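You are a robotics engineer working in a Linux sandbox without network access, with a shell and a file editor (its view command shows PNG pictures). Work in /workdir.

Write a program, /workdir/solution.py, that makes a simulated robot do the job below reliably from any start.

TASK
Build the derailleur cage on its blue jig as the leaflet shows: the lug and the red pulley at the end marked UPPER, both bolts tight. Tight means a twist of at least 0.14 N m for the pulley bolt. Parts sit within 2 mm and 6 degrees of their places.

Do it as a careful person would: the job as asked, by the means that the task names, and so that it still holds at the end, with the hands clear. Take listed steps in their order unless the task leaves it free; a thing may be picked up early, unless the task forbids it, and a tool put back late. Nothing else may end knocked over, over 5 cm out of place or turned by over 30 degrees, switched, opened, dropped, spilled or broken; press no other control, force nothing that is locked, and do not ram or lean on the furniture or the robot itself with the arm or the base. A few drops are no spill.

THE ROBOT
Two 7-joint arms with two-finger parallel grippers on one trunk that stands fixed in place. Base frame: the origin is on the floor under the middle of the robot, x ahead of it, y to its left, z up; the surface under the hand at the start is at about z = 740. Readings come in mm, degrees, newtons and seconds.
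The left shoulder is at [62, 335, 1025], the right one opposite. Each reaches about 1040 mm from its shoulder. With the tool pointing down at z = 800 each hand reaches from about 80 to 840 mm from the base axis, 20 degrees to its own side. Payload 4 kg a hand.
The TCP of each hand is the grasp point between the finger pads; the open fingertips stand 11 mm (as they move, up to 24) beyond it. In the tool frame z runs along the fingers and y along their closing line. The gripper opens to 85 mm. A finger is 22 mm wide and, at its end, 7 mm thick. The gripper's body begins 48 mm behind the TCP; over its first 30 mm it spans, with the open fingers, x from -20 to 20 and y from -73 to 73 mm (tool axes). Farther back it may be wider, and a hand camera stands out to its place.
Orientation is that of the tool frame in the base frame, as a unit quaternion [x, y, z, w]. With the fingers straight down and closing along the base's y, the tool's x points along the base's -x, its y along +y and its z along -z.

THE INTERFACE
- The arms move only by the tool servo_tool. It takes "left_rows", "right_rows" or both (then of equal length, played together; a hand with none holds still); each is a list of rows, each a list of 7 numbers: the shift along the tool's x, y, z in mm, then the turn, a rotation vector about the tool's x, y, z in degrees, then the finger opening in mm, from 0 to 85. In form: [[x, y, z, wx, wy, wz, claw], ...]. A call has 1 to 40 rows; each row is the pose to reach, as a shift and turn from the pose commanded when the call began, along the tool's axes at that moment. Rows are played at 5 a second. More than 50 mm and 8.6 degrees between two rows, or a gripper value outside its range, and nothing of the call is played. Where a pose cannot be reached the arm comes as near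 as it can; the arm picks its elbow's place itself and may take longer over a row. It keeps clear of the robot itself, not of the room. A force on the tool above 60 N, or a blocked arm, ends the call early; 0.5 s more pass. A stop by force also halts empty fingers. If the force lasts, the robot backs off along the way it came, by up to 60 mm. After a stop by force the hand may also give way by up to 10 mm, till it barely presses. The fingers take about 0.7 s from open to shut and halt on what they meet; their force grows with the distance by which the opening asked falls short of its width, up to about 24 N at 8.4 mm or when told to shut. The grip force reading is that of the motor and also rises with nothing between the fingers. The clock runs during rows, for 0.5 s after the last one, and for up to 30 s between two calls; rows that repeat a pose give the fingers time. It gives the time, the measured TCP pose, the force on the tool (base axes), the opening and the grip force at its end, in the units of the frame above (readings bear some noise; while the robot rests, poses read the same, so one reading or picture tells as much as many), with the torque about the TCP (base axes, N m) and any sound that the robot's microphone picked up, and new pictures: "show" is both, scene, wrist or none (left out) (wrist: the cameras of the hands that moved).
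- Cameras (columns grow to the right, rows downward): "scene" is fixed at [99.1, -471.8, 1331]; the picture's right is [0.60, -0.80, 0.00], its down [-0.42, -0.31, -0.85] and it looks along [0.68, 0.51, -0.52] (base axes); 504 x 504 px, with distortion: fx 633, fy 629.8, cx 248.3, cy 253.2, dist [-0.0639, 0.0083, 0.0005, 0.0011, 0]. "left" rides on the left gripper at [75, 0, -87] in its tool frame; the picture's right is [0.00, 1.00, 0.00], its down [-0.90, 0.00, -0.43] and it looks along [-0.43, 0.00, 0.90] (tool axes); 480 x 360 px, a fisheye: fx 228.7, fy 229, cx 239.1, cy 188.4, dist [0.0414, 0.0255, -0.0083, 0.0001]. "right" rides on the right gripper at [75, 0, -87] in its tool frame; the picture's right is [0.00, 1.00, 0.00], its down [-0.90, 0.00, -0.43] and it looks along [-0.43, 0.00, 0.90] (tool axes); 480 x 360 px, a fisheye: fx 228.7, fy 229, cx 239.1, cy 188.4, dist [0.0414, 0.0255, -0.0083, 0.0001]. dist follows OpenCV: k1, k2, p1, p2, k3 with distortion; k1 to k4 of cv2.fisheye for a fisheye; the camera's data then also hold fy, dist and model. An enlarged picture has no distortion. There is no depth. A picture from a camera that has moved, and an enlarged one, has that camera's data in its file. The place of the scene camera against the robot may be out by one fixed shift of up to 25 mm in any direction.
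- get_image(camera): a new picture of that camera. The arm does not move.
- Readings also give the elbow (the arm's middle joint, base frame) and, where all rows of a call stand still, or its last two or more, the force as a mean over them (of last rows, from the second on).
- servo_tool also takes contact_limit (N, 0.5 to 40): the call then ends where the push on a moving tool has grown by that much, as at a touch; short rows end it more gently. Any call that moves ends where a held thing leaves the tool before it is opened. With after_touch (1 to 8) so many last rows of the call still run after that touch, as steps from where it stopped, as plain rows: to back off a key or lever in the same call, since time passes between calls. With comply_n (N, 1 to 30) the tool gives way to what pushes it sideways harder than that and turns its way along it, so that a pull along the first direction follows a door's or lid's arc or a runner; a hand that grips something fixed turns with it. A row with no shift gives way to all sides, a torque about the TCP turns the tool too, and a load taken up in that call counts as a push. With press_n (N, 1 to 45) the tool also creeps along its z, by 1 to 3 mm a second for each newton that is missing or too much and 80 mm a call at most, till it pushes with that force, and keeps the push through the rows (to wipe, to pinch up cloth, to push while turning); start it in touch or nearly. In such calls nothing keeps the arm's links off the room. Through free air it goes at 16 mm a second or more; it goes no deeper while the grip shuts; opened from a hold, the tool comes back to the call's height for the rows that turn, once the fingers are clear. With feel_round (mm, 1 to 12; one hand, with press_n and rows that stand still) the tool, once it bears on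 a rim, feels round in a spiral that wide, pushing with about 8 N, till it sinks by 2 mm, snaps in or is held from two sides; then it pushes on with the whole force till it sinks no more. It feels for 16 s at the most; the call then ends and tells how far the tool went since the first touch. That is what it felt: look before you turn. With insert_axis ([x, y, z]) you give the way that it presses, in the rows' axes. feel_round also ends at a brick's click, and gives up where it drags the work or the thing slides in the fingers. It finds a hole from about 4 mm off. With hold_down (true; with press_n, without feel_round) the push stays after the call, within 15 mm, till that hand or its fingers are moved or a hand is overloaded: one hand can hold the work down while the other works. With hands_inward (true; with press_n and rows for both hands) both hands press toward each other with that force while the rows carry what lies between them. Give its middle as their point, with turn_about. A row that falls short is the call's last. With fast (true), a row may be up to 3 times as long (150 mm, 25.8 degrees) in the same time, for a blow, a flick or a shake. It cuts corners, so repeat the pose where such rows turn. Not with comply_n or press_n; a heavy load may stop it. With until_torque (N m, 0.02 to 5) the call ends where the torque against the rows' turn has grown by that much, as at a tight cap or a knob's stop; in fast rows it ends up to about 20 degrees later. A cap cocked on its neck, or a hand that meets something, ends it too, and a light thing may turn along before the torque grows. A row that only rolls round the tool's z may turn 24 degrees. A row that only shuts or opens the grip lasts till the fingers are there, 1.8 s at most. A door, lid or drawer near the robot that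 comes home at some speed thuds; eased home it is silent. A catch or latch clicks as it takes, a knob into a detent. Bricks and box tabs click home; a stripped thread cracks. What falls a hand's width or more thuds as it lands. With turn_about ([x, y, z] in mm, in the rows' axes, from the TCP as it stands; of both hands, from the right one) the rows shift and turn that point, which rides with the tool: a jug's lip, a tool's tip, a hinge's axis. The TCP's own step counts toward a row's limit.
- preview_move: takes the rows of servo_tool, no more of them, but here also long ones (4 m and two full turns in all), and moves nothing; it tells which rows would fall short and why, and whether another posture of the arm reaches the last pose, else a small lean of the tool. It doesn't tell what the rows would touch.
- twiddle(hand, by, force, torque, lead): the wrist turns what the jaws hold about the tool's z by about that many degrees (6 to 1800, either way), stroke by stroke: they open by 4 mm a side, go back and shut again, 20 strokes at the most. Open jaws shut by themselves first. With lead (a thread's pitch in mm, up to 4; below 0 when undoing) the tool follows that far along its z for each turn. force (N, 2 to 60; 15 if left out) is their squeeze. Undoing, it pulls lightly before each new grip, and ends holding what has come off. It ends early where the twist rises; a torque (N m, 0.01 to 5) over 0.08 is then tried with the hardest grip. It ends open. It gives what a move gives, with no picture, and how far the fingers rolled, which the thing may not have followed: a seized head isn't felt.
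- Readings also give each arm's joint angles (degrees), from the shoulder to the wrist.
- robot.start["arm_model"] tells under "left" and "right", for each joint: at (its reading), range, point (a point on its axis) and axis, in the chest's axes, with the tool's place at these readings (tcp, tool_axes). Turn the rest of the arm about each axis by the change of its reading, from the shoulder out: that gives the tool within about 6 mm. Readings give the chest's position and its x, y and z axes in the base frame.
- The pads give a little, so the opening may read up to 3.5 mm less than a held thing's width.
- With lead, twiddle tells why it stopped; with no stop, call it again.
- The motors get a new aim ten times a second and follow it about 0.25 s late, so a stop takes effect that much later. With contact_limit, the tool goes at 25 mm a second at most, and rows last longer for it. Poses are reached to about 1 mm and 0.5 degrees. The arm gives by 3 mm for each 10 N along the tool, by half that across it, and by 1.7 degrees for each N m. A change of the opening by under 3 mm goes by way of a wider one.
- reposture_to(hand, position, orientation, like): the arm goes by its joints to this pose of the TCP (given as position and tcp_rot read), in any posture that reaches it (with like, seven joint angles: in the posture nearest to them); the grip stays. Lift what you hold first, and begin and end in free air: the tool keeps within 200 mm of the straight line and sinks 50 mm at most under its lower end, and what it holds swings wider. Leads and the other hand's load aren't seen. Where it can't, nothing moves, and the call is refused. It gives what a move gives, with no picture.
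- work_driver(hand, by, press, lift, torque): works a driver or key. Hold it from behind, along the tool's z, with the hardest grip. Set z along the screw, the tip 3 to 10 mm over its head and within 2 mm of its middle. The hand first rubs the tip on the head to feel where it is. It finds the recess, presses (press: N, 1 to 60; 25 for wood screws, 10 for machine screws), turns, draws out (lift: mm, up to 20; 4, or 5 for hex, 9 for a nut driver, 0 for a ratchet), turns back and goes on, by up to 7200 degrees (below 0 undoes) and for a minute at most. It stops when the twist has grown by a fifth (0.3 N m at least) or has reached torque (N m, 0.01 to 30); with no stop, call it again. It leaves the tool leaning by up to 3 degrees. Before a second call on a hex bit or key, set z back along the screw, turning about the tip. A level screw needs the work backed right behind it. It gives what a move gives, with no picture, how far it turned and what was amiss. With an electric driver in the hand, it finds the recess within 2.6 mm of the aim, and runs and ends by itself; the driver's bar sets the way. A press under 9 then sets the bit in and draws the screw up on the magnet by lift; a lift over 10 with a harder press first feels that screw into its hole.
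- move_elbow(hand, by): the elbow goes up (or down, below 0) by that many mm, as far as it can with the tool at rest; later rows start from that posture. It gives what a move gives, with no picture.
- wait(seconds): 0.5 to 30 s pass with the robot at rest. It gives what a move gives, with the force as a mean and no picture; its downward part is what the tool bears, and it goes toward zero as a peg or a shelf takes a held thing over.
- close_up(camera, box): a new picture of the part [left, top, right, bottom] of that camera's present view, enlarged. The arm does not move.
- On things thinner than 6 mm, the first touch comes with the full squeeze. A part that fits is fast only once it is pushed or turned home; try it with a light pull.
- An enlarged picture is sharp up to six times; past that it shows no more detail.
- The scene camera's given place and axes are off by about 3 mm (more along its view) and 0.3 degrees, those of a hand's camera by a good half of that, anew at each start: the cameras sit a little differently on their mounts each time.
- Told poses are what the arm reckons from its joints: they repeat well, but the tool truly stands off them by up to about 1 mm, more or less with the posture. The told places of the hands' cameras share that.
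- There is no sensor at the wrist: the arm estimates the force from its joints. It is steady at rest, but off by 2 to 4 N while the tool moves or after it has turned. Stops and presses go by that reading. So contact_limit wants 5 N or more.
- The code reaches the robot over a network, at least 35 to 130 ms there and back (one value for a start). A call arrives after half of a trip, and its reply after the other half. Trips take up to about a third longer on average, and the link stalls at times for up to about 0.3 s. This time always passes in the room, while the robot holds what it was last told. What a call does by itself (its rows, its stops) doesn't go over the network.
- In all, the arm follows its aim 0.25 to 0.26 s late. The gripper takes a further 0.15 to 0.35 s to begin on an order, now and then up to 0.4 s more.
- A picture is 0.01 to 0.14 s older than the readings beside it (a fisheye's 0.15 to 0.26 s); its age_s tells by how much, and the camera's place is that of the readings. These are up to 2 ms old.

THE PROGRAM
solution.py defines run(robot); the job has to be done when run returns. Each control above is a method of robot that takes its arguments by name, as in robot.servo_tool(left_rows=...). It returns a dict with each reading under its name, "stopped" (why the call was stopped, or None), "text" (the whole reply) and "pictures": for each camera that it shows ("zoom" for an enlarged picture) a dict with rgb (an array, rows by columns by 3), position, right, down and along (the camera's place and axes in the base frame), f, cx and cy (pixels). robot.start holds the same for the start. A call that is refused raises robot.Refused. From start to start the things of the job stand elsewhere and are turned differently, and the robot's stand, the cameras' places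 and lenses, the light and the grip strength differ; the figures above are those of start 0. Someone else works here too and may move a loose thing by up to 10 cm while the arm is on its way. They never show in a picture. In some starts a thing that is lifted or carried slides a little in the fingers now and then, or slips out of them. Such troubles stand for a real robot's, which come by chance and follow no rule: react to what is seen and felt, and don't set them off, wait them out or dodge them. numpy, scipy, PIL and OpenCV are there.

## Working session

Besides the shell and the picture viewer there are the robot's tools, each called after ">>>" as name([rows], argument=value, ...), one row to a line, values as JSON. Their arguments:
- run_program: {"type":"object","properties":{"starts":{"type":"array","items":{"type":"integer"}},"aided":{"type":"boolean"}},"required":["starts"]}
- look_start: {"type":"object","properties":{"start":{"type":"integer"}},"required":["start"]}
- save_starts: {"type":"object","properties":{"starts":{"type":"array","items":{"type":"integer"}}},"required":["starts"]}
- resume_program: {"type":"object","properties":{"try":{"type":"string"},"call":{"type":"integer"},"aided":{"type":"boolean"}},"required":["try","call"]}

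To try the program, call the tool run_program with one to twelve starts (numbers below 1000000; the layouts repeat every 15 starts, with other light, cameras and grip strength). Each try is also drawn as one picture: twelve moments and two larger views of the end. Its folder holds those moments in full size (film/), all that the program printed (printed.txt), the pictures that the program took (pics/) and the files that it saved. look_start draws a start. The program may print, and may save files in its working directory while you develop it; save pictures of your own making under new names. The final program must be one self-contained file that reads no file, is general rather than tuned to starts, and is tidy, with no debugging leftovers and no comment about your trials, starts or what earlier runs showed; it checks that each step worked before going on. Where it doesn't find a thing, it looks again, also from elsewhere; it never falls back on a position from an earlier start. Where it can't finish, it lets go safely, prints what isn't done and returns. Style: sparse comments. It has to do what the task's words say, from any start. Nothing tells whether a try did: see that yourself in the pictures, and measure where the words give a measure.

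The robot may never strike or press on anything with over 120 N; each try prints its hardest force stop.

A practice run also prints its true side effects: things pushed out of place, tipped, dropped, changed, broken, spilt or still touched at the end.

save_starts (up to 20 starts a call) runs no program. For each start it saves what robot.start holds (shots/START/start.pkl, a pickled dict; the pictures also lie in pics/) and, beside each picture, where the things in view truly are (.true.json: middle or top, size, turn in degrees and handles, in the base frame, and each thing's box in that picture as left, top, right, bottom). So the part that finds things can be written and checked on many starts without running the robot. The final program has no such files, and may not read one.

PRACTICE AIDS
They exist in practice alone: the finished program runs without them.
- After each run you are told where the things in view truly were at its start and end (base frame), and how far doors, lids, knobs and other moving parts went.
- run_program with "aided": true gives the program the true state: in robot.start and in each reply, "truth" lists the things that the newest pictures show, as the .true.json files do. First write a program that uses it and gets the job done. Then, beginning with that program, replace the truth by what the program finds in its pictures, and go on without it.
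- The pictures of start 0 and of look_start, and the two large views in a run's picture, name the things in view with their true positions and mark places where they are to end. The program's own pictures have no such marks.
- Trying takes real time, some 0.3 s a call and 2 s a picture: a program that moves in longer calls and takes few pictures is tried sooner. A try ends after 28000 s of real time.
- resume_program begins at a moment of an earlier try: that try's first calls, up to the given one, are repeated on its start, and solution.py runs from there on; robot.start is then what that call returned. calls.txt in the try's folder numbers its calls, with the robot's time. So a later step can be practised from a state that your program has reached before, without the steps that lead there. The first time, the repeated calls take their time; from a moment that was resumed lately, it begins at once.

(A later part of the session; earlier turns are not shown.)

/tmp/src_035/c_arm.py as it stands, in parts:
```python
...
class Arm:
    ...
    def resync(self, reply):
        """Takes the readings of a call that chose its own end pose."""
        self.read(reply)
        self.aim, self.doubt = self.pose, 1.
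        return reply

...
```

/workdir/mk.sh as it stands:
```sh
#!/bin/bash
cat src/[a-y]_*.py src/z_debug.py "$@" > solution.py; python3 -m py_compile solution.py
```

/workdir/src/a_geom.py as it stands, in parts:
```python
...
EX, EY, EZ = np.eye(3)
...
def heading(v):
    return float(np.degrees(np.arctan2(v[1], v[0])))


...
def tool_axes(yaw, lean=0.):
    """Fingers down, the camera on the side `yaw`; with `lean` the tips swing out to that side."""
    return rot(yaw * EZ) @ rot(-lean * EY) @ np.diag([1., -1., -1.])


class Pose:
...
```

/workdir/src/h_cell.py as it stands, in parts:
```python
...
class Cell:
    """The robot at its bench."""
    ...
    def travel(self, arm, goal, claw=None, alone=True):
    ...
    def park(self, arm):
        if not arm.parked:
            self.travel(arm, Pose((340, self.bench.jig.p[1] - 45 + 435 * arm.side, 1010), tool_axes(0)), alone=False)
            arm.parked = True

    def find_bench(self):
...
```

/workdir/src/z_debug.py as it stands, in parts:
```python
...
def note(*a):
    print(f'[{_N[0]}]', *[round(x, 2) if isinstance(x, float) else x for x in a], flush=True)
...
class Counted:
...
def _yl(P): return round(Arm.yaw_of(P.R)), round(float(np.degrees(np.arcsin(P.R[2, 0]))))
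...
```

```bash
cd /workdir; cat src/i_fit.py
```

```text
# ---------------------------------------------------------------- fitting one part

# Heights above the middle of the outer plate: where the part sits, first bears on a rim, and is let go.
Step = namedtuple('Step', 'kind end seat rim release')
UPPER, LOWER, PLATE_TOP = 1, -1, 12.9
STEPS = [Step(OUTER, 0, 0, 7.5, 0),
         Step(SHIELD, UPPER, 2.35, 13.35, 5.5), Step(SHIELD, LOWER, 2.35, 13.35, 5.5),
         Step(BUSH, UPPER, 5.7, 15, 7.6), Step(BUSH, LOWER, 5.7, 15, 7.6),
         Step(RED, UPPER, 5.7, 10.7, 5.2), Step(PURPLE, LOWER, 5.7, 10.7, 5.2),
         Step(SHIELD, UPPER, 9, 13.35, 9.4), Step(SHIELD, LOWER, 9, 13.35, 9.4),
         Step(INNER, 0, 11.4, 14, 10.6),
         Step(BOLT, UPPER, 20.5, 25.2, 20.3), Step(BOLT, LOWER, 20.5, 25.2, 20.3)]


def describe(step):
    return step.kind.name + {UPPER: ' at UPPER', LOWER: ' at LOWER', 0: ''}[step.end]


def spiral(pitch, yaw):
    """The middle twice, then two rings around it."""
    rings = [(1, (0, 180, 60, 240, 120, 300)), (1.9, (0, 180, 30, 210, 330, 150, 60, 240, 300, 120, 90, 270))]
    return [0 * EZ] * 2 + [pitch * radius * level(yaw + turn) for radius, turns in rings for turn in turns]


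def by_faces(arm, kind):
    """A leaning plate is squeezed upright and ends flat between the pads."""
    return kind is INNER and 1.6 < arm.opening < 4.5


def holds(arm, kind):
    return kind.width - 3.6 < arm.opening < kind.width + 2 or by_faces(arm, kind)


def lose(cell, kind, place, why):
    cell.last_seen[kind] = place
    raise Trouble(f'the {kind.name} {why}')


def check_hold(cell, arm):
    held = arm.held
    if not holds(arm, held.kind):
        arm.held = None
        lose(cell, held.kind, (cell.last_seen[held.kind] + arm.pose.p) / 2, 'is no longer in the fingers')
    cell.last_seen[held.kind] = arm.pose(held.pose.p)


def choose(cell, parts, seat):
    """The handiest of these parts, its plan, and whether that leads straight to the seat."""
    plans = [(*plan_fitting(cell.bench, cell.arms, part, seat), part) for part in parts]
    direct = min(cost for cost, _, _ in plans) < 12
    if not direct:
        plans = [(*plan_laying(cell.bench, cell.arms, part), part) for part in parts]
    cost, plan, part = min(plans, key=lambda entry: entry[0])
    if plan is None:
        cell.bench.loose = [other for other in cell.bench.loose if other not in parts]
        lose(cell, part.kind, part.pose.p, 'lies where the fingers cannot take it')
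    cell.plan = plan
    note('plan', part.kind.name, part.pose.p, direct, cost, show_plan(plan, part))  #D
    return part, plan, direct


def approach(cell, kind, seat):
    """Brings an open hand over a part and makes sure of how that lies."""
    parts = cell.find(kind)
    if not parts:
        raise Stuck(f'no {kind.name} was found')
    part, plan, direct = choose(cell, parts, seat)
    for _ in range(3):
        arm, hover = plan.arm, plan.grasp.shifted(HOVER * way_out(plan.grasp))
        pose = cell.inspect(arm, hover, kind, part.pose, plan.opening, 110 if kind is BOLT else 65 * kind.is_plate)
        if pose is None:
            cell.bench.loose.remove(part)
            cell.mistaken.append(part)
            lose(cell, kind, part.pose.p, 'is not where it was seen')
        part.pose = pose
        judge('pre', part)  #D
        part, plan, direct = choose(cell, [part], seat)
        if plan.arm is arm and norm(plan.grasp.R - hover.R) < .45:
            return part, plan, direct
    cell.travel(plan.arm, plan.grasp.shifted(HOVER * way_out(plan.grasp)), plan.opening)
    return part, plan, direct


def pick(cell, part, plan):
    arm, kind, out = plan.arm, part.kind, way_out(plan.grasp)
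    arm.move(plan.grasp.shifted(20 * out), claw=plan.opening)
    for _ in range(2):
        if arm.move(plan.grasp, step=3, contact_limit=8):
            break
    arrived, held = (arm.pose.p - plan.grasp.p) @ out < 1.8, arm.pose.inverse() @ part.pose
    if arrived and plan.shallow:
        arm.move(plan.grasp.shifted(-4.2 * EZ), step=2, pressing=True)
        arm.grip(*kind.width + vec(4, .8, -3, -3), 0)
    elif arrived:
        arm.grip(0, 0)
    note('gripped', arm.opening, arm.force, arm.pose.p - plan.grasp.p, held.p)  #D
    if by_faces(arm, kind):
        held = arm.pose.inverse() @ Pose(at_height(part.pose.p, part.bottom + 13), tipping(part.pose, 90) @ part.pose.R)
    if not holds(arm, kind):
        arm.grip(plan.opening, plan.opening)
    arm.shift(HOVER * (EZ if holds(arm, kind) else out), step=7)
    if not holds(arm, kind):
        raise Trouble(f'the fingers missed the {kind.name}')
    cell.bench.loose.remove(part)
    cell.last_seen[kind] = part.pose.p
    arm.held = Part(kind, Pose(held.p * (1, 0, 1), held.R))


def look_in_hand(cell, arm):
    """Measures anew how the part sits in the fingers."""
    check_hold(cell, arm)
    kind, held = arm.held.kind, arm.held.pose
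    view = arm.zoom(arm.pose(held.p), kind.reach + 10)
    # Reckoned as the hand stood at the pick, where the part's height is known.
    view.hand, view.pose = cell.plan.grasp, cell.plan.grasp @ arm.lens.pose
    pivots = (0, 0) if kind.is_large else (0, 0, -15, 15, -30, 30, -50, 50)
    found = slide_search(view, kind.outline, [view.hand @ Pose(held.p, rot(a * EY) @ held.R) for a in pivots], 6, kind.contrast)
    score, pose = best_of([(score - .08 * (a != 0), pose) for a, (score, pose) in zip(pivots, found)])
    pose = fit_part([view], kind, pose, (4, 4, .3, 2, 2, 3) if kind.is_large else (4, 4, .05, .3, .3, 3))
    score = agreement([view], kind, pose)
    note('in hand', (view.hand.inverse() @ pose).p, (view.hand.inverse() @ pose).p - held.p, tilt_of(pose.axis), score)  #D
    keep('hand', views=[view], kind=kind.name, guess=view.hand @ held, fit=pose, score=score)  #D
    judge('hand', Part(kind, arm.pose @ view.hand.inverse() @ pose))  #D
    if score > .35:
        arm.held.pose = view.hand.inverse() @ pose


def let_go(cell, arm):
    """Opens the fingers and draws them off the part; gives the part as it was left."""
    part, arm.held = Part(arm.held.kind, arm.load), None
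    arm.grip(*[part.kind.width + 5] * 3)
    arm.shift(HOVER * way_out(arm.aim), step=8)
    cell.last_seen[part.kind] = part.pose.p
    return part


def lay_down(cell, arm, R):
    held, spot = arm.held, cell.bench.free_spot()
    if by_faces(arm, held.kind):
        rolled = [tipping(Pose(R=R) @ held.pose, 55) @ R for R in (tool_axes(yaw, 10) for yaw in range(-90, 91, 30))]
        R = min(rolled, key=lambda R: strain(arm, Pose(spot + HOVER * EZ, R)))
    pose = Pose(spot - R @ held.pose.p, R)
    lowest = pose(np.vstack([held.pose(held.kind.hull), tip_points(held.kind.width, 0)]))[:, 2].min()
    pose = pose.shifted((TABLE - lowest) * EZ)
    cell.travel(arm, pose.shifted(20 * EZ))
    check_hold(cell, arm)
    arm.move(pose, step=3, contact_limit=8, pressing=True)
    part = let_go(cell, arm)
    cell.survey(part.pose.p, [part.kind])


def locate_seat(cell, arm, step, hover):
    """Looks at the pins or posts that the held part goes onto."""
    bench, rise = cell.bench, (JIG_SEAT + 1.5) * EZ
    base, posts = bench.jig.shifted(rise), dict.fromkeys([step.end] if step.end else [LOWER, UPPER])
    for lift, sideways in ((0, 65 * step.kind.is_plate), (30, 90), (60, 0)):
        cell.travel(arm, side_look(bench, arm, hover.shifted(lift * EZ), base((step.end * POST_X, 0, POST_TOP)), sideways))
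        check_hold(cell, arm)
        if step.kind is OUTER:
            jig = cell.measure(arm, jig_top_outline, bench.jig, 22, [(x, 0, JIG_SEAT) for x in (0, -POST_X, POST_X)])
            if jig:
                bench.jig = jig
                bench.place_fixtures()
                return jig.shifted(rise)
            continue
        for end in posts:
            posts[end] = posts[end] or cell.measure(arm, post_mouth, Pose(base((end * POST_X, 0, POST_TOP))), 13)
        if all(posts.values()):
            yaw = base.yaw if step.end else heading(posts[UPPER].p - posts[LOWER].p)
            return Pose(np.mean([post.p for post in posts.values()], 0) - POST_TOP * EZ, rot(yaw * EZ))
    raise Trouble(f'the place for the {describe(step)} is not in sight')


def righted(arm, base):
    """The attitude of the hand in which its part is level, and a plate in line with the base."""
    part = arm.aim @ arm.held.pose
    if arm.held.kind.is_plate:
        return rot((part.yaw + wrap(base.yaw - part.yaw, 180)) * EZ) @ arm.held.pose.R.T
    return tipping(part, 0) @ arm.aim.R


def gauge_bolt(arm, over, plate_top):
    """Touches the plate with the bolt's tip to learn how far that stands out of the fingers."""
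    arm.move(over, step=5)
    if not arm.shift(-15 * EZ, step=1, contact_limit=6, pressing=True):
        arm.held.pose.p += (plate_top - arm.load(BOLT_TIP * EZ)[2]) * arm.pose.R[2]
        note('gauged', arm.held.pose.p, arm.force)  #D
    arm.shift(6 * EZ, step=3)


def lower_onto(cell, arm, step, base):
    """Lowers the held part, trying a little to the side where it bears on a rim; tells whether it went on."""
    def at(height, offset=0):
        return Pose(base.p + height * EZ + offset - R @ arm.held.pose.p, R)
    R, kind = arm.aim.R, step.kind
    clear = max(step.rim, POST_TOP + kind.foot) + 5
    cell.travel(arm, at(clear + 3))
    for count, offset in enumerate(spiral(1.3, arm.yaw)):
        if count % 6 == 1 or count == 0:
            if count:
                arm.move(at(clear), step=4, settle=2)
            look_in_hand(cell, arm)
            R = righted(arm, base)
            if norm(R - arm.aim.R) > .3:
                raise Trouble(f'the {kind.name} has turned in the fingers')
            if kind is BOLT:
                gauge_bolt(arm, at(clear, -7 * step.end * base.R[:, 0]), base.p[2] + PLATE_TOP)
        arm.move(at(step.rim + 2.5, offset), step=4, contact_limit=10)
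        arm.move(at(step.release, offset), step=1.3, contact_limit=7, pressing=True)
        height = arm.load.p[2] - base.p[2]
        note('lowered', count, arm.load.p - base.p, step[2:], arm.force, arm.opening)  #D
        if height < step.rim - min(2., (step.rim - step.seat) / 2):
            return True
        check_hold(cell, arm)
        arm.shift(3 * EZ, step=3)
    arm.move(at(clear), step=4)
    return False


def tamp(arm, hover, top, opening):
    """Presses a part down with a fingertip on each side of its post."""
    corner = hover((8 * np.clip(10 * -hover.R[2, 0], -1, 1), 0, tip_length(opening)))
    arm.move(hover.shifted(top + 14 * EZ - corner), claw=opening, step=5, settle=2)
    arm.move(hover.shifted(top - 3 * EZ - corner), step=2, contact_limit=10, pressing=True)
    arm.shift(18 * EZ, step=6)


def confirm(cell, arm, step, base):
    """Lets go and checks from two sides that the part has reached its seat."""
    part, kind, seat = let_go(cell, arm), step.kind, base.p + step.seat * EZ
    hover, sought = arm.aim, (HEAD if kind is BOLT else kind, Pose(seat, part.pose.R), kind.width + 5)
    for tamped in (False, True):
        part.pose = (cell.inspect(arm, hover, *sought, 65 * kind.is_plate)
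                     or cell.inspect(arm, overhead(arm, seat), *sought, 65))
        if part.pose is None or part.pose.p[2] < seat[2] - 5:
            lose(cell, kind, seat, 'is not on its seat')
        judge('seated', part)  #D
        off, high, tilt = gap(part.pose.p, seat), part.pose.p[2] - seat[2], tilt_of(part.pose.axis)
        if off < 2.5 and high < 3.9 and tilt < 12:
            cell.bench.fitted[kind, step.end] = Part(kind, Pose(seat, levelled(part.pose.R)))
            cell.missing[kind] -= 1
            return
        if tamped or kind is BOLT or off > 2 + tilt / 10:
            break
        tamp(arm, hover, seat + kind.foot * EZ, min(kind.width - 4, 11))
    cell.bench.loose.append(part)
    raise Trouble(f'the {describe(step)} does not sit right')


def place(cell, plan, step):
    for lift in (0, 15):
        base = locate_seat(cell, plan.arm, step, plan.drop.shifted((HOVER + lift) * EZ))
        if lower_onto(cell, plan.arm, step, base):
            return confirm(cell, plan.arm, step, base)
    raise Trouble(f'the {describe(step)} does not go on')


def fit(cell, step):
    seat = cell.bench.jig @ Pose((step.end * POST_X, 0, JIG_SEAT + 1.5 + max(step.release, step.seat)))
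    for _ in range(18):
        try:
            for arm in cell.arms:
                if arm.held:
                    lay_down(cell, arm, tool_axes(arm.yaw, 0))
            part, plan, direct = approach(cell, step.kind, seat.shifted(EZ * (1.5 if step.kind is BOLT else .5)))
            pick(cell, part, plan)
            if not direct or by_faces(plan.arm, part.kind):
                lay_down(cell, plan.arm, plan.drop.R)
                continue
            return place(cell, plan, step)
        except Trouble as trouble:
            print(f'Setback: {trouble}.')
            if cell.plan:
                cell.bench.failed_poses.append(cell.plan.drop if cell.plan.arm.held else cell.plan.grasp)
    raise Stuck(f'the {describe(step)} could not be fitted')
```

```bash
cd /workdir; cat src/k_bolts.py src/l_main.py src/z_debug.py
```

```text
# ---------------------------------------------------------------- screwing the bolts in

PITCH, HEAD_HOME = .8, JIG_SEAT + 17.3
HANDLE_GRIP, TURN_STEP, TIGHT = 90., 5., .22


def finger_stroke(arm, head, yaw):
    """Turns the head clockwise by two thirds of a turn, and comes back with open fingers."""
    rows = [(turn, 0, 16) for turn in range(24, 121, 24)] + [(120, 0, 0)] * 2
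    rows += [(turn, .8, 0) for turn in range(120, -121, -24)] + [(-120, .8, 16)] * 2
    rows += [(turn, 0, 16) for turn in range(-120, 1, 24)]
    grasp = head + (tip_length(BOLT.width) - 1) * EZ
    arm.move(Pose(grasp, tool_axes(yaw)), claw=16, step=4, contact_limit=10)
    poses = [Pose(arm.aim.p - sink * EZ, arm.aim.R @ rot(-.998 * turn * EZ)) for turn, sink, _ in rows]
    if arm.play(poses, [claw for _, _, claw in rows])['stopped']:
        arm.grip(16, 16)
        raise Trouble('the fingers met something while turning the bolt')


def run_in(cell, end):
    """Spins a bolt down with the fingers until its head is seen to be on the plate."""
    bolt, home = cell.bench.fitted[BOLT, end], TABLE + HEAD_HOME
    arm = min(cell.arms, key=lambda arm: gap(arm.shoulder, bolt.pose.p) + 8 * arm.parked)
    hover = overhead(arm, bolt.pose.p)
    for attempt in range(5):
        try:
            head = cell.inspect(arm, hover, HEAD, bolt.pose, 16, 65 * (attempt > 1))
            if head is None or gap(head.p, bolt.pose.p) > 5:
                raise Trouble('the head of the bolt is not in sight')
            judge('head', Part(BOLT, head))  #D
            if attempt and head.p[2] < home + 2.3:
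                bolt.pose.p[2] = home
                return
            for stroke in range(11):
                sunk = min(stroke * PITCH * 2 / 3, bolt.pose.p[2] - home)
                finger_stroke(arm, at_height(head.p, bolt.pose.p[2] - sunk), hover.yaw)
        except Trouble as trouble:
            print(f'Setback: {trouble}.')
        arm.move(hover, step=8)
    raise Stuck('a bolt does not run into its thread')


def driver_grip(lean):
    """The driver's pose in the hand."""
    R = tool_axes(0, lean).T
    return Pose(5 * EZ - HANDLE_GRIP * R[:, 2], R)


def hand_for(held, tip, yaw):
    """The pose of the hand that stands the driver upright on this point."""
    R = tool_axes(yaw, heading((held.p[2] - 5, -held.p[0])))
    return Pose(tip - R @ held.p, R)


def sweep(bench, arm, held, tip, lift):
    """The longest run of yaws, clockwise, at which the hand can hold the driver on this point."""
    solids, runs = bench.fixed, [[]]
    for yaw in heading(tip - arm.shoulder) - np.arange(-65, 66, TURN_STEP):
        pose = hand_for(held, tip, yaw)
        if strain(arm, pose) + strain(arm, pose.shifted(lift * EZ)) < np.inf and freedom(solids, [pose], hand_points(45)) > 1:
            runs[-1].append(yaw)
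        else:
            runs.append([])
    return max(runs, key=len)


def take_driver(cell):
    """Draws the driver with the arm and the lean that can turn it furthest."""
    bench, mouth = cell.bench, cell.bench.tube_mouth
    options = []
    for arm, lean in product(cell.arms, range(8, 37, 4)):
        held = driver_grip(lean)
        yaws = sweep(bench, arm, held, mouth - TUBE_DEPTH * EZ, TUBE_DEPTH + 15)
        steps = min(len(sweep(bench, arm, held, bench.fitted[BOLT, end].pose.p, 18)) for end in (UPPER, LOWER))
        if yaws:
            merit = min(steps, 23) + min(len(yaws), 13) - lean / 10 - gap(arm.shoulder, mouth) / 50
            options.append((merit, arm, held, yaws[len(yaws) // 4:][:7]))
    if not options:
        raise Stuck('the driver is out of reach')
    _, arm, held, yaws = best_of(options)
    note('driver', arm.name, held.p, yaws[0], best_of(options)[0])  #D
    over = within_reach(arm, hand_for(held, mouth + 40 * EZ, yaws[0]))
    cell.travel(arm, over, 46)
    if arm.move(hand_for(held, mouth - TUBE_DEPTH * EZ, yaws[0]), step=8, contact_limit=12):
        arm.grip(0, 0)
    if not holds(arm, DRIVER):
        arm.grip(46, 46)
        arm.move(over, step=10)
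        raise Trouble('the fingers missed the driver')
    arm.held, bench.driver = Part(DRIVER, held), []
    cell.last_seen[DRIVER], cell.stowing_yaw = mouth, yaws[-1]
    arm.shift((TUBE_DEPTH + 15) * EZ, step=6)
    check_hold(cell, arm)
    return arm


def sight_head(cell, watcher, top):
    R = tool_axes(-15 * watcher.side, 20)
    for x, y, z in ((0, 195, 185), (-45, 195, 165), (35, 200, 210)):
        stand = Pose(top + (x, y * watcher.side, z) - R @ CAMERA_MOUNT.p, R)
        cell.travel(watcher, within_reach(watcher, stand), 0., alone=False)
        socket = cell.measure(watcher, head_face, Pose(top), 20, floor=2.)
        if socket:
            return socket
    raise Trouble('the head of the bolt is not in sight')


def sight_bit(arm, watcher, z, span):
    """Corrects where the tip is in the hand from the other hand's picture, given the tip's height."""
    guess = Pose(at_height(arm.load.p, z))
    view = watcher.zoom(guess.p, 20)
    score, pose = slide_search(view, bit_outline, [guess], span)[0]
    pose = fit_pose([(view, -smooth(view.rgb.mean(2), .8))], bit_outline, pose, (5, 5, .01, 2, 2, .01))[0]
    note('bit', pose.p - guess.p, score)  #D
    keep('bit', views=[view], outline='bit_outline', fit=pose, score=score)  #D
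    if score < .45:
        raise Trouble('the tip of the driver is not in sight')
    arm.held.pose.p += (pose.p - guess.p) @ arm.pose.R
    return pose.p


def set_bit(arm, watcher, socket, yaw):
    """Stands the bit on the middle of the head; gives the point that the tip has to be sent to for that."""
    for attempt in range(4):
        spot = at_height(arm.aim(arm.held.pose.p) + socket - arm.load.p, socket[2])
        if attempt:
            arm.shift(5 * EZ, step=2)
        arm.move(hand_for(arm.held.pose, spot + 3 * EZ, yaw), step=3, pressing=True)
        arm.shift(-14 * EZ, step=1, contact_limit=7, pressing=True)
        judge_bolts(arm, socket)  #D
        if attempt and arm.load.p[2] < socket[2] - 2.2 or gap(sight_bit(arm, watcher, socket[2], 5), socket) < .8:
            break
    return arm.aim(arm.held.pose.p)


def twist_home(arm, spot, yaws):
    """Turns clockwise until the handle slips in the fingers, then eases off; gives the twist reached.

    The reading scatters from move to move, so several are compared, with and without the load."""
    def twist_at(yaw):
        arm.move(hand_for(arm.held.pose, at_height(spot, arm.load.p[2] - 3), yaw), pressing=True, settle=1)
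        judge_bolts(arm, spot, round(yaw), arm.torque[2])  #D
        return arm.torque[2]
    twists = []
    for yaw in yaws[1:-1]:
        twists.append(twist_at(yaw))
        if len(twists) > 7 and np.mean(twists[-3:]) > np.mean(twists[:-3]) + .27:
            break
    gains = [twist_at(yaw - turn) - twist_at(yaw - turn + 14) for turn in range(2, 8)]
    twist_at(yaw + 15)
    twist_at(yaw + 10)
    note('twist', np.array(twists), np.array(gains), np.mean(gains))  #D
    return float(np.mean(gains))


def draw_bit(arm, watcher, spot, pulley):
    """Draws the bit out with a waggle, and makes sure that the cage has stayed on the jig."""
    bottom, yaw = at_height(spot, arm.load.p[2]), arm.yaw
    for swing in (4, 7, 10, 7, 10, 13):
        poses = [hand_for(arm.held.pose, bottom + rise * EZ + (.5 + swing / 15) * level(70 * k) * (rise < 5),
                          yaw + swing * level(90 * k)[1]) for k, rise in enumerate(np.linspace(-1, 5.5, 13))]
        arm.play(poses + poses[-1:], [0.] * 14, pressing=True)
        if arm.load.p[2] < bottom[2] + 4.7:
            arm.shift((bottom[2] + 5.5 - arm.load.p[2]) * EZ, step=1.5, settle=1)
        view = watcher.zoom(pulley.pose.p, 40)
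        seen = best_of(slide_search(view, pulley.kind.outline, [Pose(pulley.pose.p, R) for R in pulley.kind.resting], 8))[1]
        note('drawn', arm.load.p - bottom, seen.p - pulley.pose.p)  #D
        judge_bolts(arm, spot)  #D
        if gap(seen.p, view.pose.p) < gap(pulley.pose.p, view.pose.p) + 1.8:
            arm.shift(4 * EZ, step=2, settle=1)
            return
        arm.shift(-6.5 * EZ, step=1, contact_limit=9, pressing=True)
    raise Stuck('the bit is jammed in a bolt')


def tighten(cell, end):
    """One hand works the driver while the camera of the other watches its tip."""
    arm = next((arm for arm in cell.arms if arm.held), None) or take_driver(cell)
    watcher, top = cell.other(arm), cell.bench.fitted[BOLT, end].pose.p + 3 * EZ
    pulley = cell.bench.fitted[RED if end == UPPER else PURPLE, end]
    yaws = sweep(cell.bench, arm, arm.held.pose, top, 15)
    if len(yaws) < 14:
        raise Stuck('the driver cannot be turned over a bolt')
    cell.travel(arm, hand_for(arm.held.pose, top + 15 * EZ, yaws[0]))
    for offset in spiral(.7, 90)[:8]:
        socket = sight_head(cell, watcher, top)
        pulley.pose.p[:2] = socket.p[:2]
        arm.move(*(hand_for(arm.held.pose, socket.p + lift * EZ, yaws[0]) for lift in (15, 5)),
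                 step=6, contact_limit=9, settle=1)
        check_hold(cell, arm)
        sight_bit(arm, watcher, arm.load.p[2], 9)
        spot = set_bit(arm, watcher, socket.p + offset, yaws[0])
        twist = twist_home(arm, spot, yaws)
        draw_bit(arm, watcher, spot, pulley)
        sight_bit(arm, watcher, arm.load.p[2], 9)
        arm.shift(9 * EZ)
        if twist > TIGHT:
            print(f'A bolt is tight, at about {twist:.2f} N m.')
            return
    raise Trouble('a bolt does not come tight')


def return_driver(cell):
    arm, mouth, yaw = next(arm for arm in cell.arms if arm.held), cell.bench.tube_mouth, cell.stowing_yaw
    cell.travel(arm, hand_for(arm.held.pose, mouth + 15 * EZ, yaw))
    for offset in spiral(2.2, yaw)[1:]:
        check_hold(cell, arm)
        arm.move(hand_for(arm.held.pose, mouth + offset + 6 * EZ, yaw), step=4)
        arm.shift(-22 * EZ, step=2, contact_limit=8, pressing=True)
        note('tube', offset, arm.load.p - mouth, arm.force)  #D
        if arm.load.p[2] < mouth[2] - 8:
            break
        arm.shift(6 * EZ, step=4)
    else:
        raise Trouble('the driver does not go into its holder')
    for _ in range(2):
        arm.shift((mouth[2] - TUBE_DEPTH - arm.aim(arm.held.pose.p)[2]) * EZ, step=3, contact_limit=10, pressing=True)
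    note('tube end', arm.load.p - mouth, arm.force)  #D
    cell.bench.driver, arm.held = Part(DRIVER, Pose(mouth - TUBE_DEPTH * EZ)).solids, None
    arm.grip(46, 46)
    arm.move(arm.aim.shifted(55 * EZ), within_reach(arm, arm.aim.shifted(95 * EZ)), step=12)


# ---------------------------------------------------------------- the job

def square_up(cell):
    """Checks that the cage lies on the jig; a light pinch straightens it where it has turned on its pins."""
    bench, plate = cell.bench, cell.bench.fitted[INNER, 0]
    seat = Pose(plate.pose.p, bench.jig.R)
    plan = choose(cell, [plate], seat)[1]
    arm, hover = plan.arm, plan.drop.shifted(HOVER * EZ)
    for attempt in range(3):
        pose = cell.inspect(arm, hover, INNER, seat, 30, 65)
        if pose is None or norm(pose.p - seat.p) > 3.5 or tilt_of(pose.axis) > 6:
            raise Trouble('the cage is not seen to lie on its jig')
        judge('final', Part(INNER, pose))  #D
        if abs(wrap(pose.yaw - seat.yaw, 180)) < 1.2 + attempt / 2:
            return
        if arm.move(plan.drop.shifted(at_height(pose.p - seat.p, 0)), step=3, contact_limit=8):
            arm.grip(15, 15, 30, 30)
        arm.move(hover, step=8)
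    raise Trouble('the cage lies askew on its jig')


def clear_hands(cell):
    for arm in cell.arms:
        if arm.held and arm.held.kind is DRIVER:
            return_driver(cell)
        elif arm.held:
            lay_down(cell, arm, tool_axes(arm.yaw))
    for arm in sorted(cell.arms, key=lambda arm: -arm.aim.p[2]):
        cell.park(arm)


def jobs():
    yield 'finding the jig', Cell.find_bench
    yield 'finding the parts', Cell.take_stock
    for step in STEPS:
        yield f'fitting the {describe(step)}', fit, step
        if step.kind is BOLT:
            yield f'screwing in the {describe(step)}', run_in, step.end
    for step in STEPS[:-3:-1]:
        yield f'tightening the {describe(step)}', tighten, step.end
    yield 'putting the driver back', return_driver
    yield 'checking the cage', square_up


def succeeds(robot, action, *arguments):
    for _ in range(3):
        try:
            action(*arguments)
            return True
        except (Trouble, robot.Refused) as trouble:
            print(f'Setback: {trouble}.')
        except Stuck as stuck:
            print(f'Giving up: {stuck}.')
            break
    return False


def run(robot):
    robot = Counted(robot)  #D
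    cell, waiting = Cell(robot), list(jobs())
    while waiting:
        name, action, *arguments = waiting[0]
        note('=====', name, _time.process_time())  #D
        if not succeeds(robot, action, cell, *arguments):
            break
        del waiting[0]
    undone = [name for name, *_ in waiting]
    if not succeeds(robot, clear_hands, cell):
        undone.append('drawing the hands back')
    print('Not done: ' + '; '.join(undone) + '.' if undone else 'The cage is built and both bolts are tight.')
    quiet()  #D
import pickle as _pk, time as _time
np.set_printoptions(precision=2, suppress=True, linewidth=200)
_N = [0]; _ELB = [380]; _LOG = []
def note(*a):
    print(f'[{_N[0]}]', *[round(x, 2) if isinstance(x, float) else x for x in a], flush=True)
def keep(tag, **data):
    with open('keep.pkl', 'ab') as f: _pk.dump((_N[0], tag, _plain(data)), f)
def _plain(x):
    if isinstance(x, Pose): return ('Pose', x.p, x.R)
    if isinstance(x, View): return ('View', {k: _plain(v) for k, v in x.__dict__.items() if not k.startswith('_')})
    if isinstance(x, dict): return {k: _plain(v) for k, v in x.items()}
    if isinstance(x, list): return [_plain(v) for v in x]
    return x
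def _filled(r):
    st = dict(r.start); st['pictures'] = dict(st.get('pictures') or {})
    for c in ('left', 'right', 'scene'):
        if c not in st['pictures']: st['pictures'][c] = r.get_image(camera=c)['pictures'][c]; _N[0] += 1
    return st
class Counted:
    def __init__(s, r):
        _ROBOT.append(s); s._r = r; s.start = _filled(r); s.Refused = r.Refused; s.truth = r.start.get('truth')
    def __getattr__(s, n):
        f = getattr(s._r, n)
        def call(**k):
            _N[0] += 1
            r = f(**k)
            if 'left_elbow' in r and r['left_elbow'][1] > _ELB[0] + 15: _ELB[0] = r['left_elbow'][1]; note('elbow', r['left_elbow'], r['left_position'])
            if r.get('truth'): s.truth = r['truth']
            extra = [l for l in r['text'].split('\n') if not l.startswith(('time_s', 'left_', 'right_', 'chest', 'left joints', 'right joints')) and 'of its own' not in l and l.strip()]
            if extra and n not in ('preview_move', 'get_image'): note('  ' + n, ' | '.join(extra).replace('the force on the tool changed by as much as was asked; the commanded pose now lies on the row\'s line, as far along as the tool got', 'touch'))
            return r
        return call
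def quiet(): print('.'+' '*2600+'.')

_ROBOT = []
_NM = {'dust shield': 'dust shield', 'pulley bush': 'bush', 'pulley bolt': 'bolt', 'upper pulley': 'red pulley', 'lower pulley': 'purple pulley', 'outer cage plate': 'outer plate', 'inner cage plate': 'inner plate', 'hex driver': 'driver'}
def judge(tag, part):
    T = [t for t in (_ROBOT[0].truth or []) if _NM.get(t['name']) == part.kind.name] if _ROBOT else []
    c = part.pose({'bolt': (0, 0, -4.5), 'outer plate': (4.4, -3, 5.5)}.get(part.kind.name, (0, 0, 0)))
    if not T: return note('  ' + tag, part.kind.name, part.pose.p, round(tilt_of(part.pose.axis))) if tag == 'found' else None
    t = min(T, key=lambda t: norm(c - t['centre']))
    note('  T', tag, part.kind.name, t['centre'], 'err', np.round(c - t['centre'], 1), 'tilt', round(tilt_of(part.pose.axis)), t['tilt'], 'yaw', round(part.pose.yaw), t['yaw'])
def _yl(P): return round(Arm.yaw_of(P.R)), round(float(np.degrees(np.arcsin(P.R[2, 0]))))
def show_plan(plan, part): return f'{plan.arm.name} pick{_yl(plan.grasp)} drop{_yl(plan.drop)} local{np.round(plan.grasp.local(part.pose.p) - (0, 0, tip_length(part.kind.width)), 1)} open {plan.opening} {plan.shallow}'
def judge_bolts(arm, socket, *a):
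    r = _ROBOT[0]; o = []
    if r.truth:
        r.get_image(camera='left' if arm.name == 'right' else 'right')
        o = [(t['name'][:3], int(t['yaw']), t['tilt'], int(t['foot_top_z'][0])) for t in r.truth if t['name'] in ('outer cage plate', 'hex driver') or t['name'] == 'pulley bolt' and gap(t['centre'], socket) < 9]
    note('  turn', *a, np.round(arm.pose(arm.held.pose.p) - socket, 1), arm.force, *o)
```

```bash
cd /workdir; ls runs | tail -14; d=$(ls -d runs/039_*24*); ls $d; head -c 1200 $d/calls.txt; grep -n "joint 1" $d/printed.txt | head -5 | cut -c1-250; cat dev/e19.py; cat lg.sh sm.sh
```

```text
037_start9
038_start1
039_start15
039_start16
039_start17
039_start18
039_start20
039_start22
039_start23
039_start24
039_start25
039_start27
039_start28
039_start29
calls.txt
film
film.png
keep.pkl
pics
printed.txt
solution.py
1 0.1 s close_up
2 0.4 s close_up
3 0.7 s close_up
4 1.0 s close_up
5 6.1 s servo_tool
6 7.8 s servo_tool
7 7.8 s get_image
8 12.7 s servo_tool
9 14.6 s servo_tool
10 14.7 s get_image
11 20.3 s servo_tool
12 22.3 s servo_tool
13 22.3 s close_up
14 24.9 s servo_tool
15 25.0 s close_up
16 34.8 s servo_tool
17 39.4 s servo_tool
18 39.5 s close_up
19 39.5 s close_up
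20 39.6 s close_up
21 39.7 s close_up
22 39.8 s close_up
23 39.9 s close_up
24 40.0 s close_up
25 40.0 s close_up
26 40.1 s close_up
27 40.2 s close_up
28 42.6 s servo_tool
29 42.7 s close_up
30 42.8 s close_up
31 42.8 s close_up
32 42.9 s close_up
33 43.0 s close_up
34 43.1 s close_up
35 43.1 s close_up
36 43.2 s close_up
37 43.3 s close_up
38 43.4 s close_up
39 54.9 s servo_tool
40 55.7 s servo_tool
41 57.1 s servo_tool
42 83.6 s servo_tool
43 90.0 s servo_tool
44 90.0 s close_up
45 92.0 s servo_tool
46 92.1 s close_up
47 93.5 s servo_tool
48 95.4 s servo_tool
49 96.8 s servo_tool
50 98.4 s servo_tool
51 101.4 s servo_tool
52 101.4 s close_up
53 101.5 s close_up
54 101.6 s close_up
55 103.9 s servo_tool
56 104.0 s close_up
57 105.2 s servo_tool
58 107.3 s servo_tool
59 108.1 s servo_tool
60 109.7 s servo_tool
61 109.8 s c32:[39]   servo_tool right hand out of reach, approached as far as the arm can: row 10 (row 10: joint 1 at its end (1 is at the shoulder); short by 19.0 mm and 8.0 degrees)
33:[40]   servo_tool right hand out of reach, approached as far as the arm can: row 1 (row 1: joint 1 at its end (1 is at the shoulder); short by 29.0 mm and 7.0 degrees)
36:[41]   servo_tool right hand out of reach, approached as far as the arm can: row 1 (row 1: joint 1 at its end (1 is at the shoulder); short by 9.0 mm and 0.0 degrees)
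65:[91]   servo_tool right hand out of reach, approached as far as the arm can: row 10 (row 10: joint 1 at its end (1 is at the shoulder); short by 10.0 mm and 1.0 degrees)
66:[92]   servo_tool right hand out of reach, approached as far as the arm can: row 1 (row 1: joint 1 at its end (1 is at the shoulder); short by 19.0 mm and 2.0 degrees)
def run(robot):
    robot=Counted(robot)
    if 'arm_model' not in robot.start: robot.start['arm_model']={n:{'point':[0,[62,335,0]]} for n in('left','right')}
    A=Arm(robot,'left');A.claw=0
    P=A.pose.shifted(-vec(.6,-.5,24.35))
    A.shift(10*EZ,pressing=True);A.resync(robot.wait(seconds=.5));A.shift(2*EZ);A.shift(-2*EZ)
    for x in (-2,-1.5,-1,-.5,0,.5):
        row=[]
        for y in (-1,-.5,0,.5,1,1.5):
            A.move(P.shifted((x,y,27)),step=4)
            g=P.shifted((x,y,20.3));A.move(g,step=1.3,contact_limit=7,pressing=True)
            h=A.pose.p[2]-P.p[2];s='%.1f(%d)'%(h,A.force[2])
            if 21.3<h<23.8:
                A.play([g.shifted(.8*level(60*k)*(0<k<12)) for k in range(14)],[0]*14,pressing=True)
                s+='>%.1f(%d)'%(A.pose.p[2]-P.p[2],A.force[2])
            row.append(s.ljust(17));A.move(P.shifted((x,y,28)),step=3)
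        print(x,*row)
    quiet()
#!/bin/bash
# lg.sh RUNGLOB PATTERN [FROM] [TO]
for f in runs/$1/printed.txt; do echo "## $f"; awk -v a=${3:-0} -v b=${4:-99999} '{if(match($0,/^\[[0-9]+\]/))n=substr($0,2,RLENGTH-2)+0; if(n>=a&&n<=b)print}' $f | grep -E "$2" | sed 's/  */ /g; s/\.0,/,/g; s/\[ /[/g; s/servo_tool //; s/[,\x27]//g' | cut -c1-${W:-130}; done
#!/bin/bash
# summary of runs
for d in runs/$1; do f=$d/printed.txt; echo "## $d $(tail -n1 $d/calls.txt)"; awk '{if(match($0,/^\[[0-9]+\]/))n=substr($0,1,RLENGTH); if($0~/=====/)s=$4" "$5" "$6" "$7" "$8; if($0~/Setback|Giving|Not done|is built|Traceback|Error|is tight|crack|thud|sound|heard|left the|leaves|out of reach|blocked/)print n, $0}' $f | sed 's/  */ /g' | cut -c1-${W:-130} | uniq -f1 -c | sed 's/^ *1 //; s/^ *//' | head -${H:-14}; done
```

```bash
cd /workdir; cat > dev/e20.py <<'EOF'
def run(robot):
    robot=Counted(robot); cell=Cell(robot)
    op=Arm.play
    def play(s,*a,**k):
        r=op(s,*a,**k); note(s.name,np.round(s.pose.p),_yl(s.pose),np.round(s.joints),np.round(s.elbow)); return r
    Arm.play=play
    cell.find_bench()
    L,R=cell.arms
    cell.park(R); cell.park(L)
    for arm in (R,L):
        h=heading(arm.aim.p-arm.shoulder)
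        like=[-arm.side*h,20,0,100,0,60,arm.side*(h-arm.yaw)]
        r=arm.resync(robot.reposture_to(hand=arm.name,position=arm.pose.p.tolist(),orientation=Rotation.from_matrix(arm.pose.R).as_quat().tolist(),like=like))
        note('repost',like,np.round(arm.pose.p),np.round(arm.joints),np.round(arm.elbow),r['time_s'])
    cell.travel(R,Pose(cell.bench.parts_tray.p+150*EZ,tool_axes(30,20)))
    cell.travel(R,Pose(cell.bench.jig.p+150*EZ,tool_axes(90,20)))
    cell.travel(R,Pose(cell.bench.jig.p+150*EZ,tool_axes(-90,20)))
    cell.travel(R,Pose(cell.bench.jig.p+150*EZ,tool_axes(150,20)))
    cell.park(R)
    cell.travel(R,Pose(cell.bench.jig.p+150*EZ,tool_axes(90,20)))
    cell.park(R)
    cell.travel(R,Pose(cell.bench.jig.p+150*EZ,tool_axes(-90,20)))
    cell.park(R)
EOF
./mk.sh dev/e20.py
```

```text
(no output)
```

>>> run_program(starts=[24], aided=true)

```text
start 24: the program crashed; ended at 49 s after 19 calls; force stops 0; side effects: none; picture: runs/040_start24/film.png
truly, at the start (base frame, mm): outer cage plate middle [651.0, 114.0, 767.0], turned -90.0 degrees; inner cage plate middle [738.0, 114.0, 761.0], turned -92.0 degrees; upper pulley middle [708.0, -215.0, 762.0], turned -90.0 degrees; pulley bush middle [660.0, -215.0, 762.0], turned -90.0 degrees; dust shield middle [626.0, -198.0, 761.0], turned -90.0 degrees; dust shield middle [626.0, -274.0, 761.0], turned -90.0 degrees; lower pulley middle [708.0, -293.0, 762.0], turned -90.0 degrees; pulley bush middle [660.0, -295.0, 762.0], turned -90.0 degrees; dust shield middle [626.0, -236.0, 761.0], turned -90.0 degrees; dust shield middle [626.0, -312.0, 761.0], turned -90.0 degrees; pulley bolt middle [757.0, -91.0, 747.0], turned -149.0 degrees; pulley bolt middle [758.0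, -219.0, 755.0], turned -91.0 degrees; nineteen tooth sprocket middle [628.0, -456.0, 788.0], turned 90.0 degrees; seventeen tooth sprocket middle [683.0, -456.0, 784.0], turned 90.0 degrees; hex driver middle [768.0, -303.0, 815.0], turned -90.0 degrees; fifteen tooth sprocket middle [628.0, -572.0, 780.0], turned 90.0 degrees
truly, at the end (base frame, mm): outer cage plate middle [651.0, 114.0, 767.0], turned -90.0 degrees; inner cage plate middle [738.0, 114.0, 761.0], turned -92.0 degrees; upper pulley middle [708.0, -215.0, 762.0], turned -90.0 degrees; pulley bush middle [660.0, -215.0, 762.0], turned -90.0 degrees; dust shield middle [626.0, -198.0, 761.0], turned -90.0 degrees; dust shield middle [626.0, -274.0, 761.0], turned -90.0 degrees; lower pulley middle [708.0, -293.0, 762.0], turned -90.0 degrees; pulley bush middle [660.0, -295.0, 762.0], turned -90.0 degrees; dust shield middle [626.0, -236.0, 761.0], turned -90.0 degrees; dust shield middle [626.0, -312.0, 761.0], turned -90.0 degrees; pulley bolt middle [757.0, -91.0, 747.0], turned -149.0 degrees; pulley bolt middle [758.0, -219.0, 755.0], turned -91.0 degrees; hex driver middle [768.0, -303.0, 815.0], turned -90.0 degrees; leaflet middle [964.0, -15.0, 873.0], turned -88.0 degrees; seventeen tooth sprocket middle [683.0, -456.0, 784.0], turned 90.0 degrees; twenty-five tooth sprocket middle [737.0, -457.0, 801.0], turned 90.0 degrees
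[2] calibration left 0.95 [ 1.43 -2.26 -3.57] [ 0.07  0.07 -0.09]
[4] calibration right 0.88 [-0.93 -1.49 -0.51] [-0.    0.04 -0.1 ]
[5] left [ 512.  182. 1010.] (-22, 26) [ 27.   9.  13. 111.  -9.  35.  14.] [ 119.  306. 1441.]
[6] left [ 520.  200. 1010.] (0, 30) [ 53.   9.  35. 114.   9.  31. -26.] [ 107.  278. 1440.]
[8] right [ 508. -218. 1020.] (23, 26) [140.  -9. 127. 112.   3.  37.   9.] [ 116. -357. 1441.]
[9] right [ 520. -200. 1010.] (0, 30) [166. -10. 143. 114.  31.  34. -44.] [ 128. -329. 1440.]
[11] right [ 339. -551. 1010.] (0, 0) [110. -10. 148. 105.   5.  67.  36.] [  99. -387. 1440.]
[12] left [ 340.  319. 1011.] (0, 0) [ 41.  -3.  38. 116.   2.  66.  -4.] [  53.  345. 1445.]
[13] repost [-39.07408383403102, 20, 0, 100, 0, 60, np.float64(39.07410446044351)] [ 339. -551. 1011.] [-45.   9.  -7. 104.   1.  67.  38.] [ 102. -380. 1441.] 30.2
[14] repost [3.187477444059312, 20, 0, 100, 0, 60, np.float64(-3.2562322731343563)] [ 340.  320. 1010.] [  2.  -1.   0. 115.   0.  66.  -2.] [  52.  336. 1445.] 33.7
[15] right [ 700. -258.  889.] (30, 20) [ -9.  43. -19.  78.   6.  42.  23.] [ 343. -379. 1333.]
[16] right [692. -71. 890.] (90, 20) [  1.  60. -38.  48.  14.  70.  66.] [ 424. -330. 1237.]
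[17] right [692. -70. 891.] (-75, 20) [  35.   68.   24.   23.   -2.   94. -100.] [ 384. -111. 1180.]
[18]   servo_tool right hand out of reach, approached as far as the arm can: row 3 (row 3: joint 4 at its end (1 is at the shoulder); short by 11.0 mm and 0.0 degrees)
[18] right [682. -76. 891.] (-90, 20) [  30.   76.   25.    2.   -6.  111. -114.] [ 416. -128. 1121.]
[19]   servo_tool right hand out of reach, approached as far as the arm can: row 1 (row 1: joint 4 at its end (1 is at the shoulder); short by 10.0 mm and 0.0 degrees)
[19] right [683. -76. 889.] (-90, 20) [  30.   77.   25.    2.   -6.  111. -114.] [ 417. -128. 1119.]
Traceback (most recent call last):
  File "solution.py", line 2040, in run
    cell.travel(R,Pose(cell.bench.jig.p+150*EZ,tool_axes(-90,20)))
    ~~~~~~~~~~~^^^^^^^^^^^^^^^^^^^^^^^^^^^^^^^^^^^^^^^^^^^^^^^^^^^
  File "solution.py", line 1317, in travel
    raise Trouble(f'the {arm.name} hand did not get where it was sent')
<run_path>.Trouble: the right hand did not get where it was sent
```

```bash
cd /workdir; W=100 ./lg.sh '039_start2[03]' 'tube|thud' | tail -32; for s in 15 16 17 18 27 28; do W=100 ./lg.sh "039_start$s" 'tube' | tail -2; done; cat dev/ed.py; cat dev/t4.py; cat dev/h.py | head -40
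```

```text
## runs/039_start20/printed.txt
[796] tube [0. 0. 0.] [-0.06 0.01 -1.32] [-0.9 -0.9 0.3]
[799] tube [2.11 0.61 0. ] [2.64 0.91 -1.22] [-0.3 2.6 2.7]
[802] tube [-2.11 -0.61 0. ] [-1.86 0.01 -1.32] [0.3 0.4 2.2]
[805] tube [0.52 2.14 0. ] [0.94 1.91 -1.22] [-0.1 -0.5 2.5]
[808] tube [-0.52 -2.14 0. ] [-0.86 -1.89 -1.12] [0.3 0.8 0.5]
[811] tube [-1.59 1.52 0. ] [-1.56 1.31 -1.22] [0.6 -0.7 2.1]
[814] tube [1.59 -1.52 0. ] [1.94 -0.89 -1.32] [-0.8 0.7 0.2]
[817] tube [4.01 1.17 0. ] [4.14 1.41 -1.42] [-0.6 1. 1.5]
[820] tube [-4.01 -1.17 0. ] [-3.66 -0.79 -15.92] [-1.3 -0.6 1. ]
[822] tube end [-3.73 -0.88 -45.42] [0.4 -0.2 -0.8]
## runs/039_start23/printed.txt
[577] tube [0. 0. 0.] [0.65 -0.27 -0.62] [1.9 0.2 -0.7]
[580] tube [2.12 0.59 0. ] [2.63 0.05 -11.32] [1.4 0.3 1.3]
[582] tube end [2.65 0.03 -11.32] [0.1 1.1 -1.4]
[583] heard: thud
[1130] tube [0. 0. 0.] [-0.58 0.09 -16.19] [-0.1 -1. -0.9]
[1132] tube end [0.97 0.44 -19.69] [-0.2 -0.4 0.8]
[801] tube [-0.5 -2.14 0. ] [-0.22 -2.04 -16.52] [1.1 1.2 -0.3]
[803] tube end [-0.28 -2.47 -42.62] [-3.9 -1.6 4.3]
[661] tube [-2.15 -0.49 0. ] [-1.34 -1.31 -15.9 ] [2.5 -1.5 0.8]
[663] tube end [-0.91 -1.62 -44.8 ] [3.1 -1.5 0.1]
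[538] tube [0. 0. 0.] [0.4 0.94 -16.53] [1.2 -0.7 1.3]
[540] tube end [3.4 -1.59 -46.01] [4.2 -1.3 7.6]
[633] tube [-2.93 -2.98 0. ] [-1.02 -3.97 -15.32] [1.9 1.1 0.7]
[635] tube end [-0.01 -4.29 -39.13] [4.8 -1.9 6.4]
[846] tube [-0.4 -2.16 0. ] [-0.28 -1.86 -16.6 ] [1. -1. -0.8]
[848] tube end [-0.38 -2.46 -44.8 ] [0.1 -0.1 -1.2]
def sub(f,a,b,n=1):
    f='src/'+f+'.py';s=open(f).read();assert a in s,(f,a);open(f,'w').write(s.replace(a,b) if n==0 else s.replace(a,b,n))
def between(f,a,b,new):
    f='src/'+f+'.py';s=open(f).read();i=s.index(a);j=s.index(b,i) if b else len(s);open(f,'w').write(s[:i]+new+s[j:])
exec(open('dev/lib.py').read())
class Rb:start=pickle.load(open('shots/0/start.pkl','rb'))
def setup(run,n=0):
    S=load(run);cell=Cell(Rb);B=cell.bench=recognise_bench([d for d in S if 'views' in d][0]['views'])
    for st in STEPS[:n]:B.fitted[st.kind,st.end]=Part(st.kind,B.jig@Pose((st.end*POST_X,0,35.5+st.seat)))
    return S,cell,B
def seat_of(B,step):return B.jig @ Pose((step.end * POST_X, 0, JIG_SEAT + 1.5 + max(step.release, step.seat)+(1.5 if step.kind is BOLT else .5)))

_LAY=[(739,167),(619,219),(668,163),(730,314),(688,215),(709,219),(690,167),(693,215),(743,215),(738,114),(698,314),(679,216),(749,215),(721,266),(719,169)]
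def begin(robot,stock=True):
    robot=Counted(robot);c=next(t['centre'] for t in robot.truth if t['name']=='inner cage plate')
    lay=min(range(15),key=lambda i:gap(_LAY[i],c));cell=Cell(robot);cell.find_bench()
    if stock:cell.take_stock()
    return robot,cell,lay
def only(cell,kind,key):
    ps=sorted((p for p in cell.bench.loose if p.kind is kind),key=key)
    for p in ps[1:]:cell.bench.loose.remove(p);cell.bench.fitted['x',id(p)]=p
def do(robot,cell,*idx):
    for i in idx:
        note('=====',describe(STEPS[i]));print('RESULT',i,succeeds(robot,fit,cell,STEPS[i]))
_run=run
```

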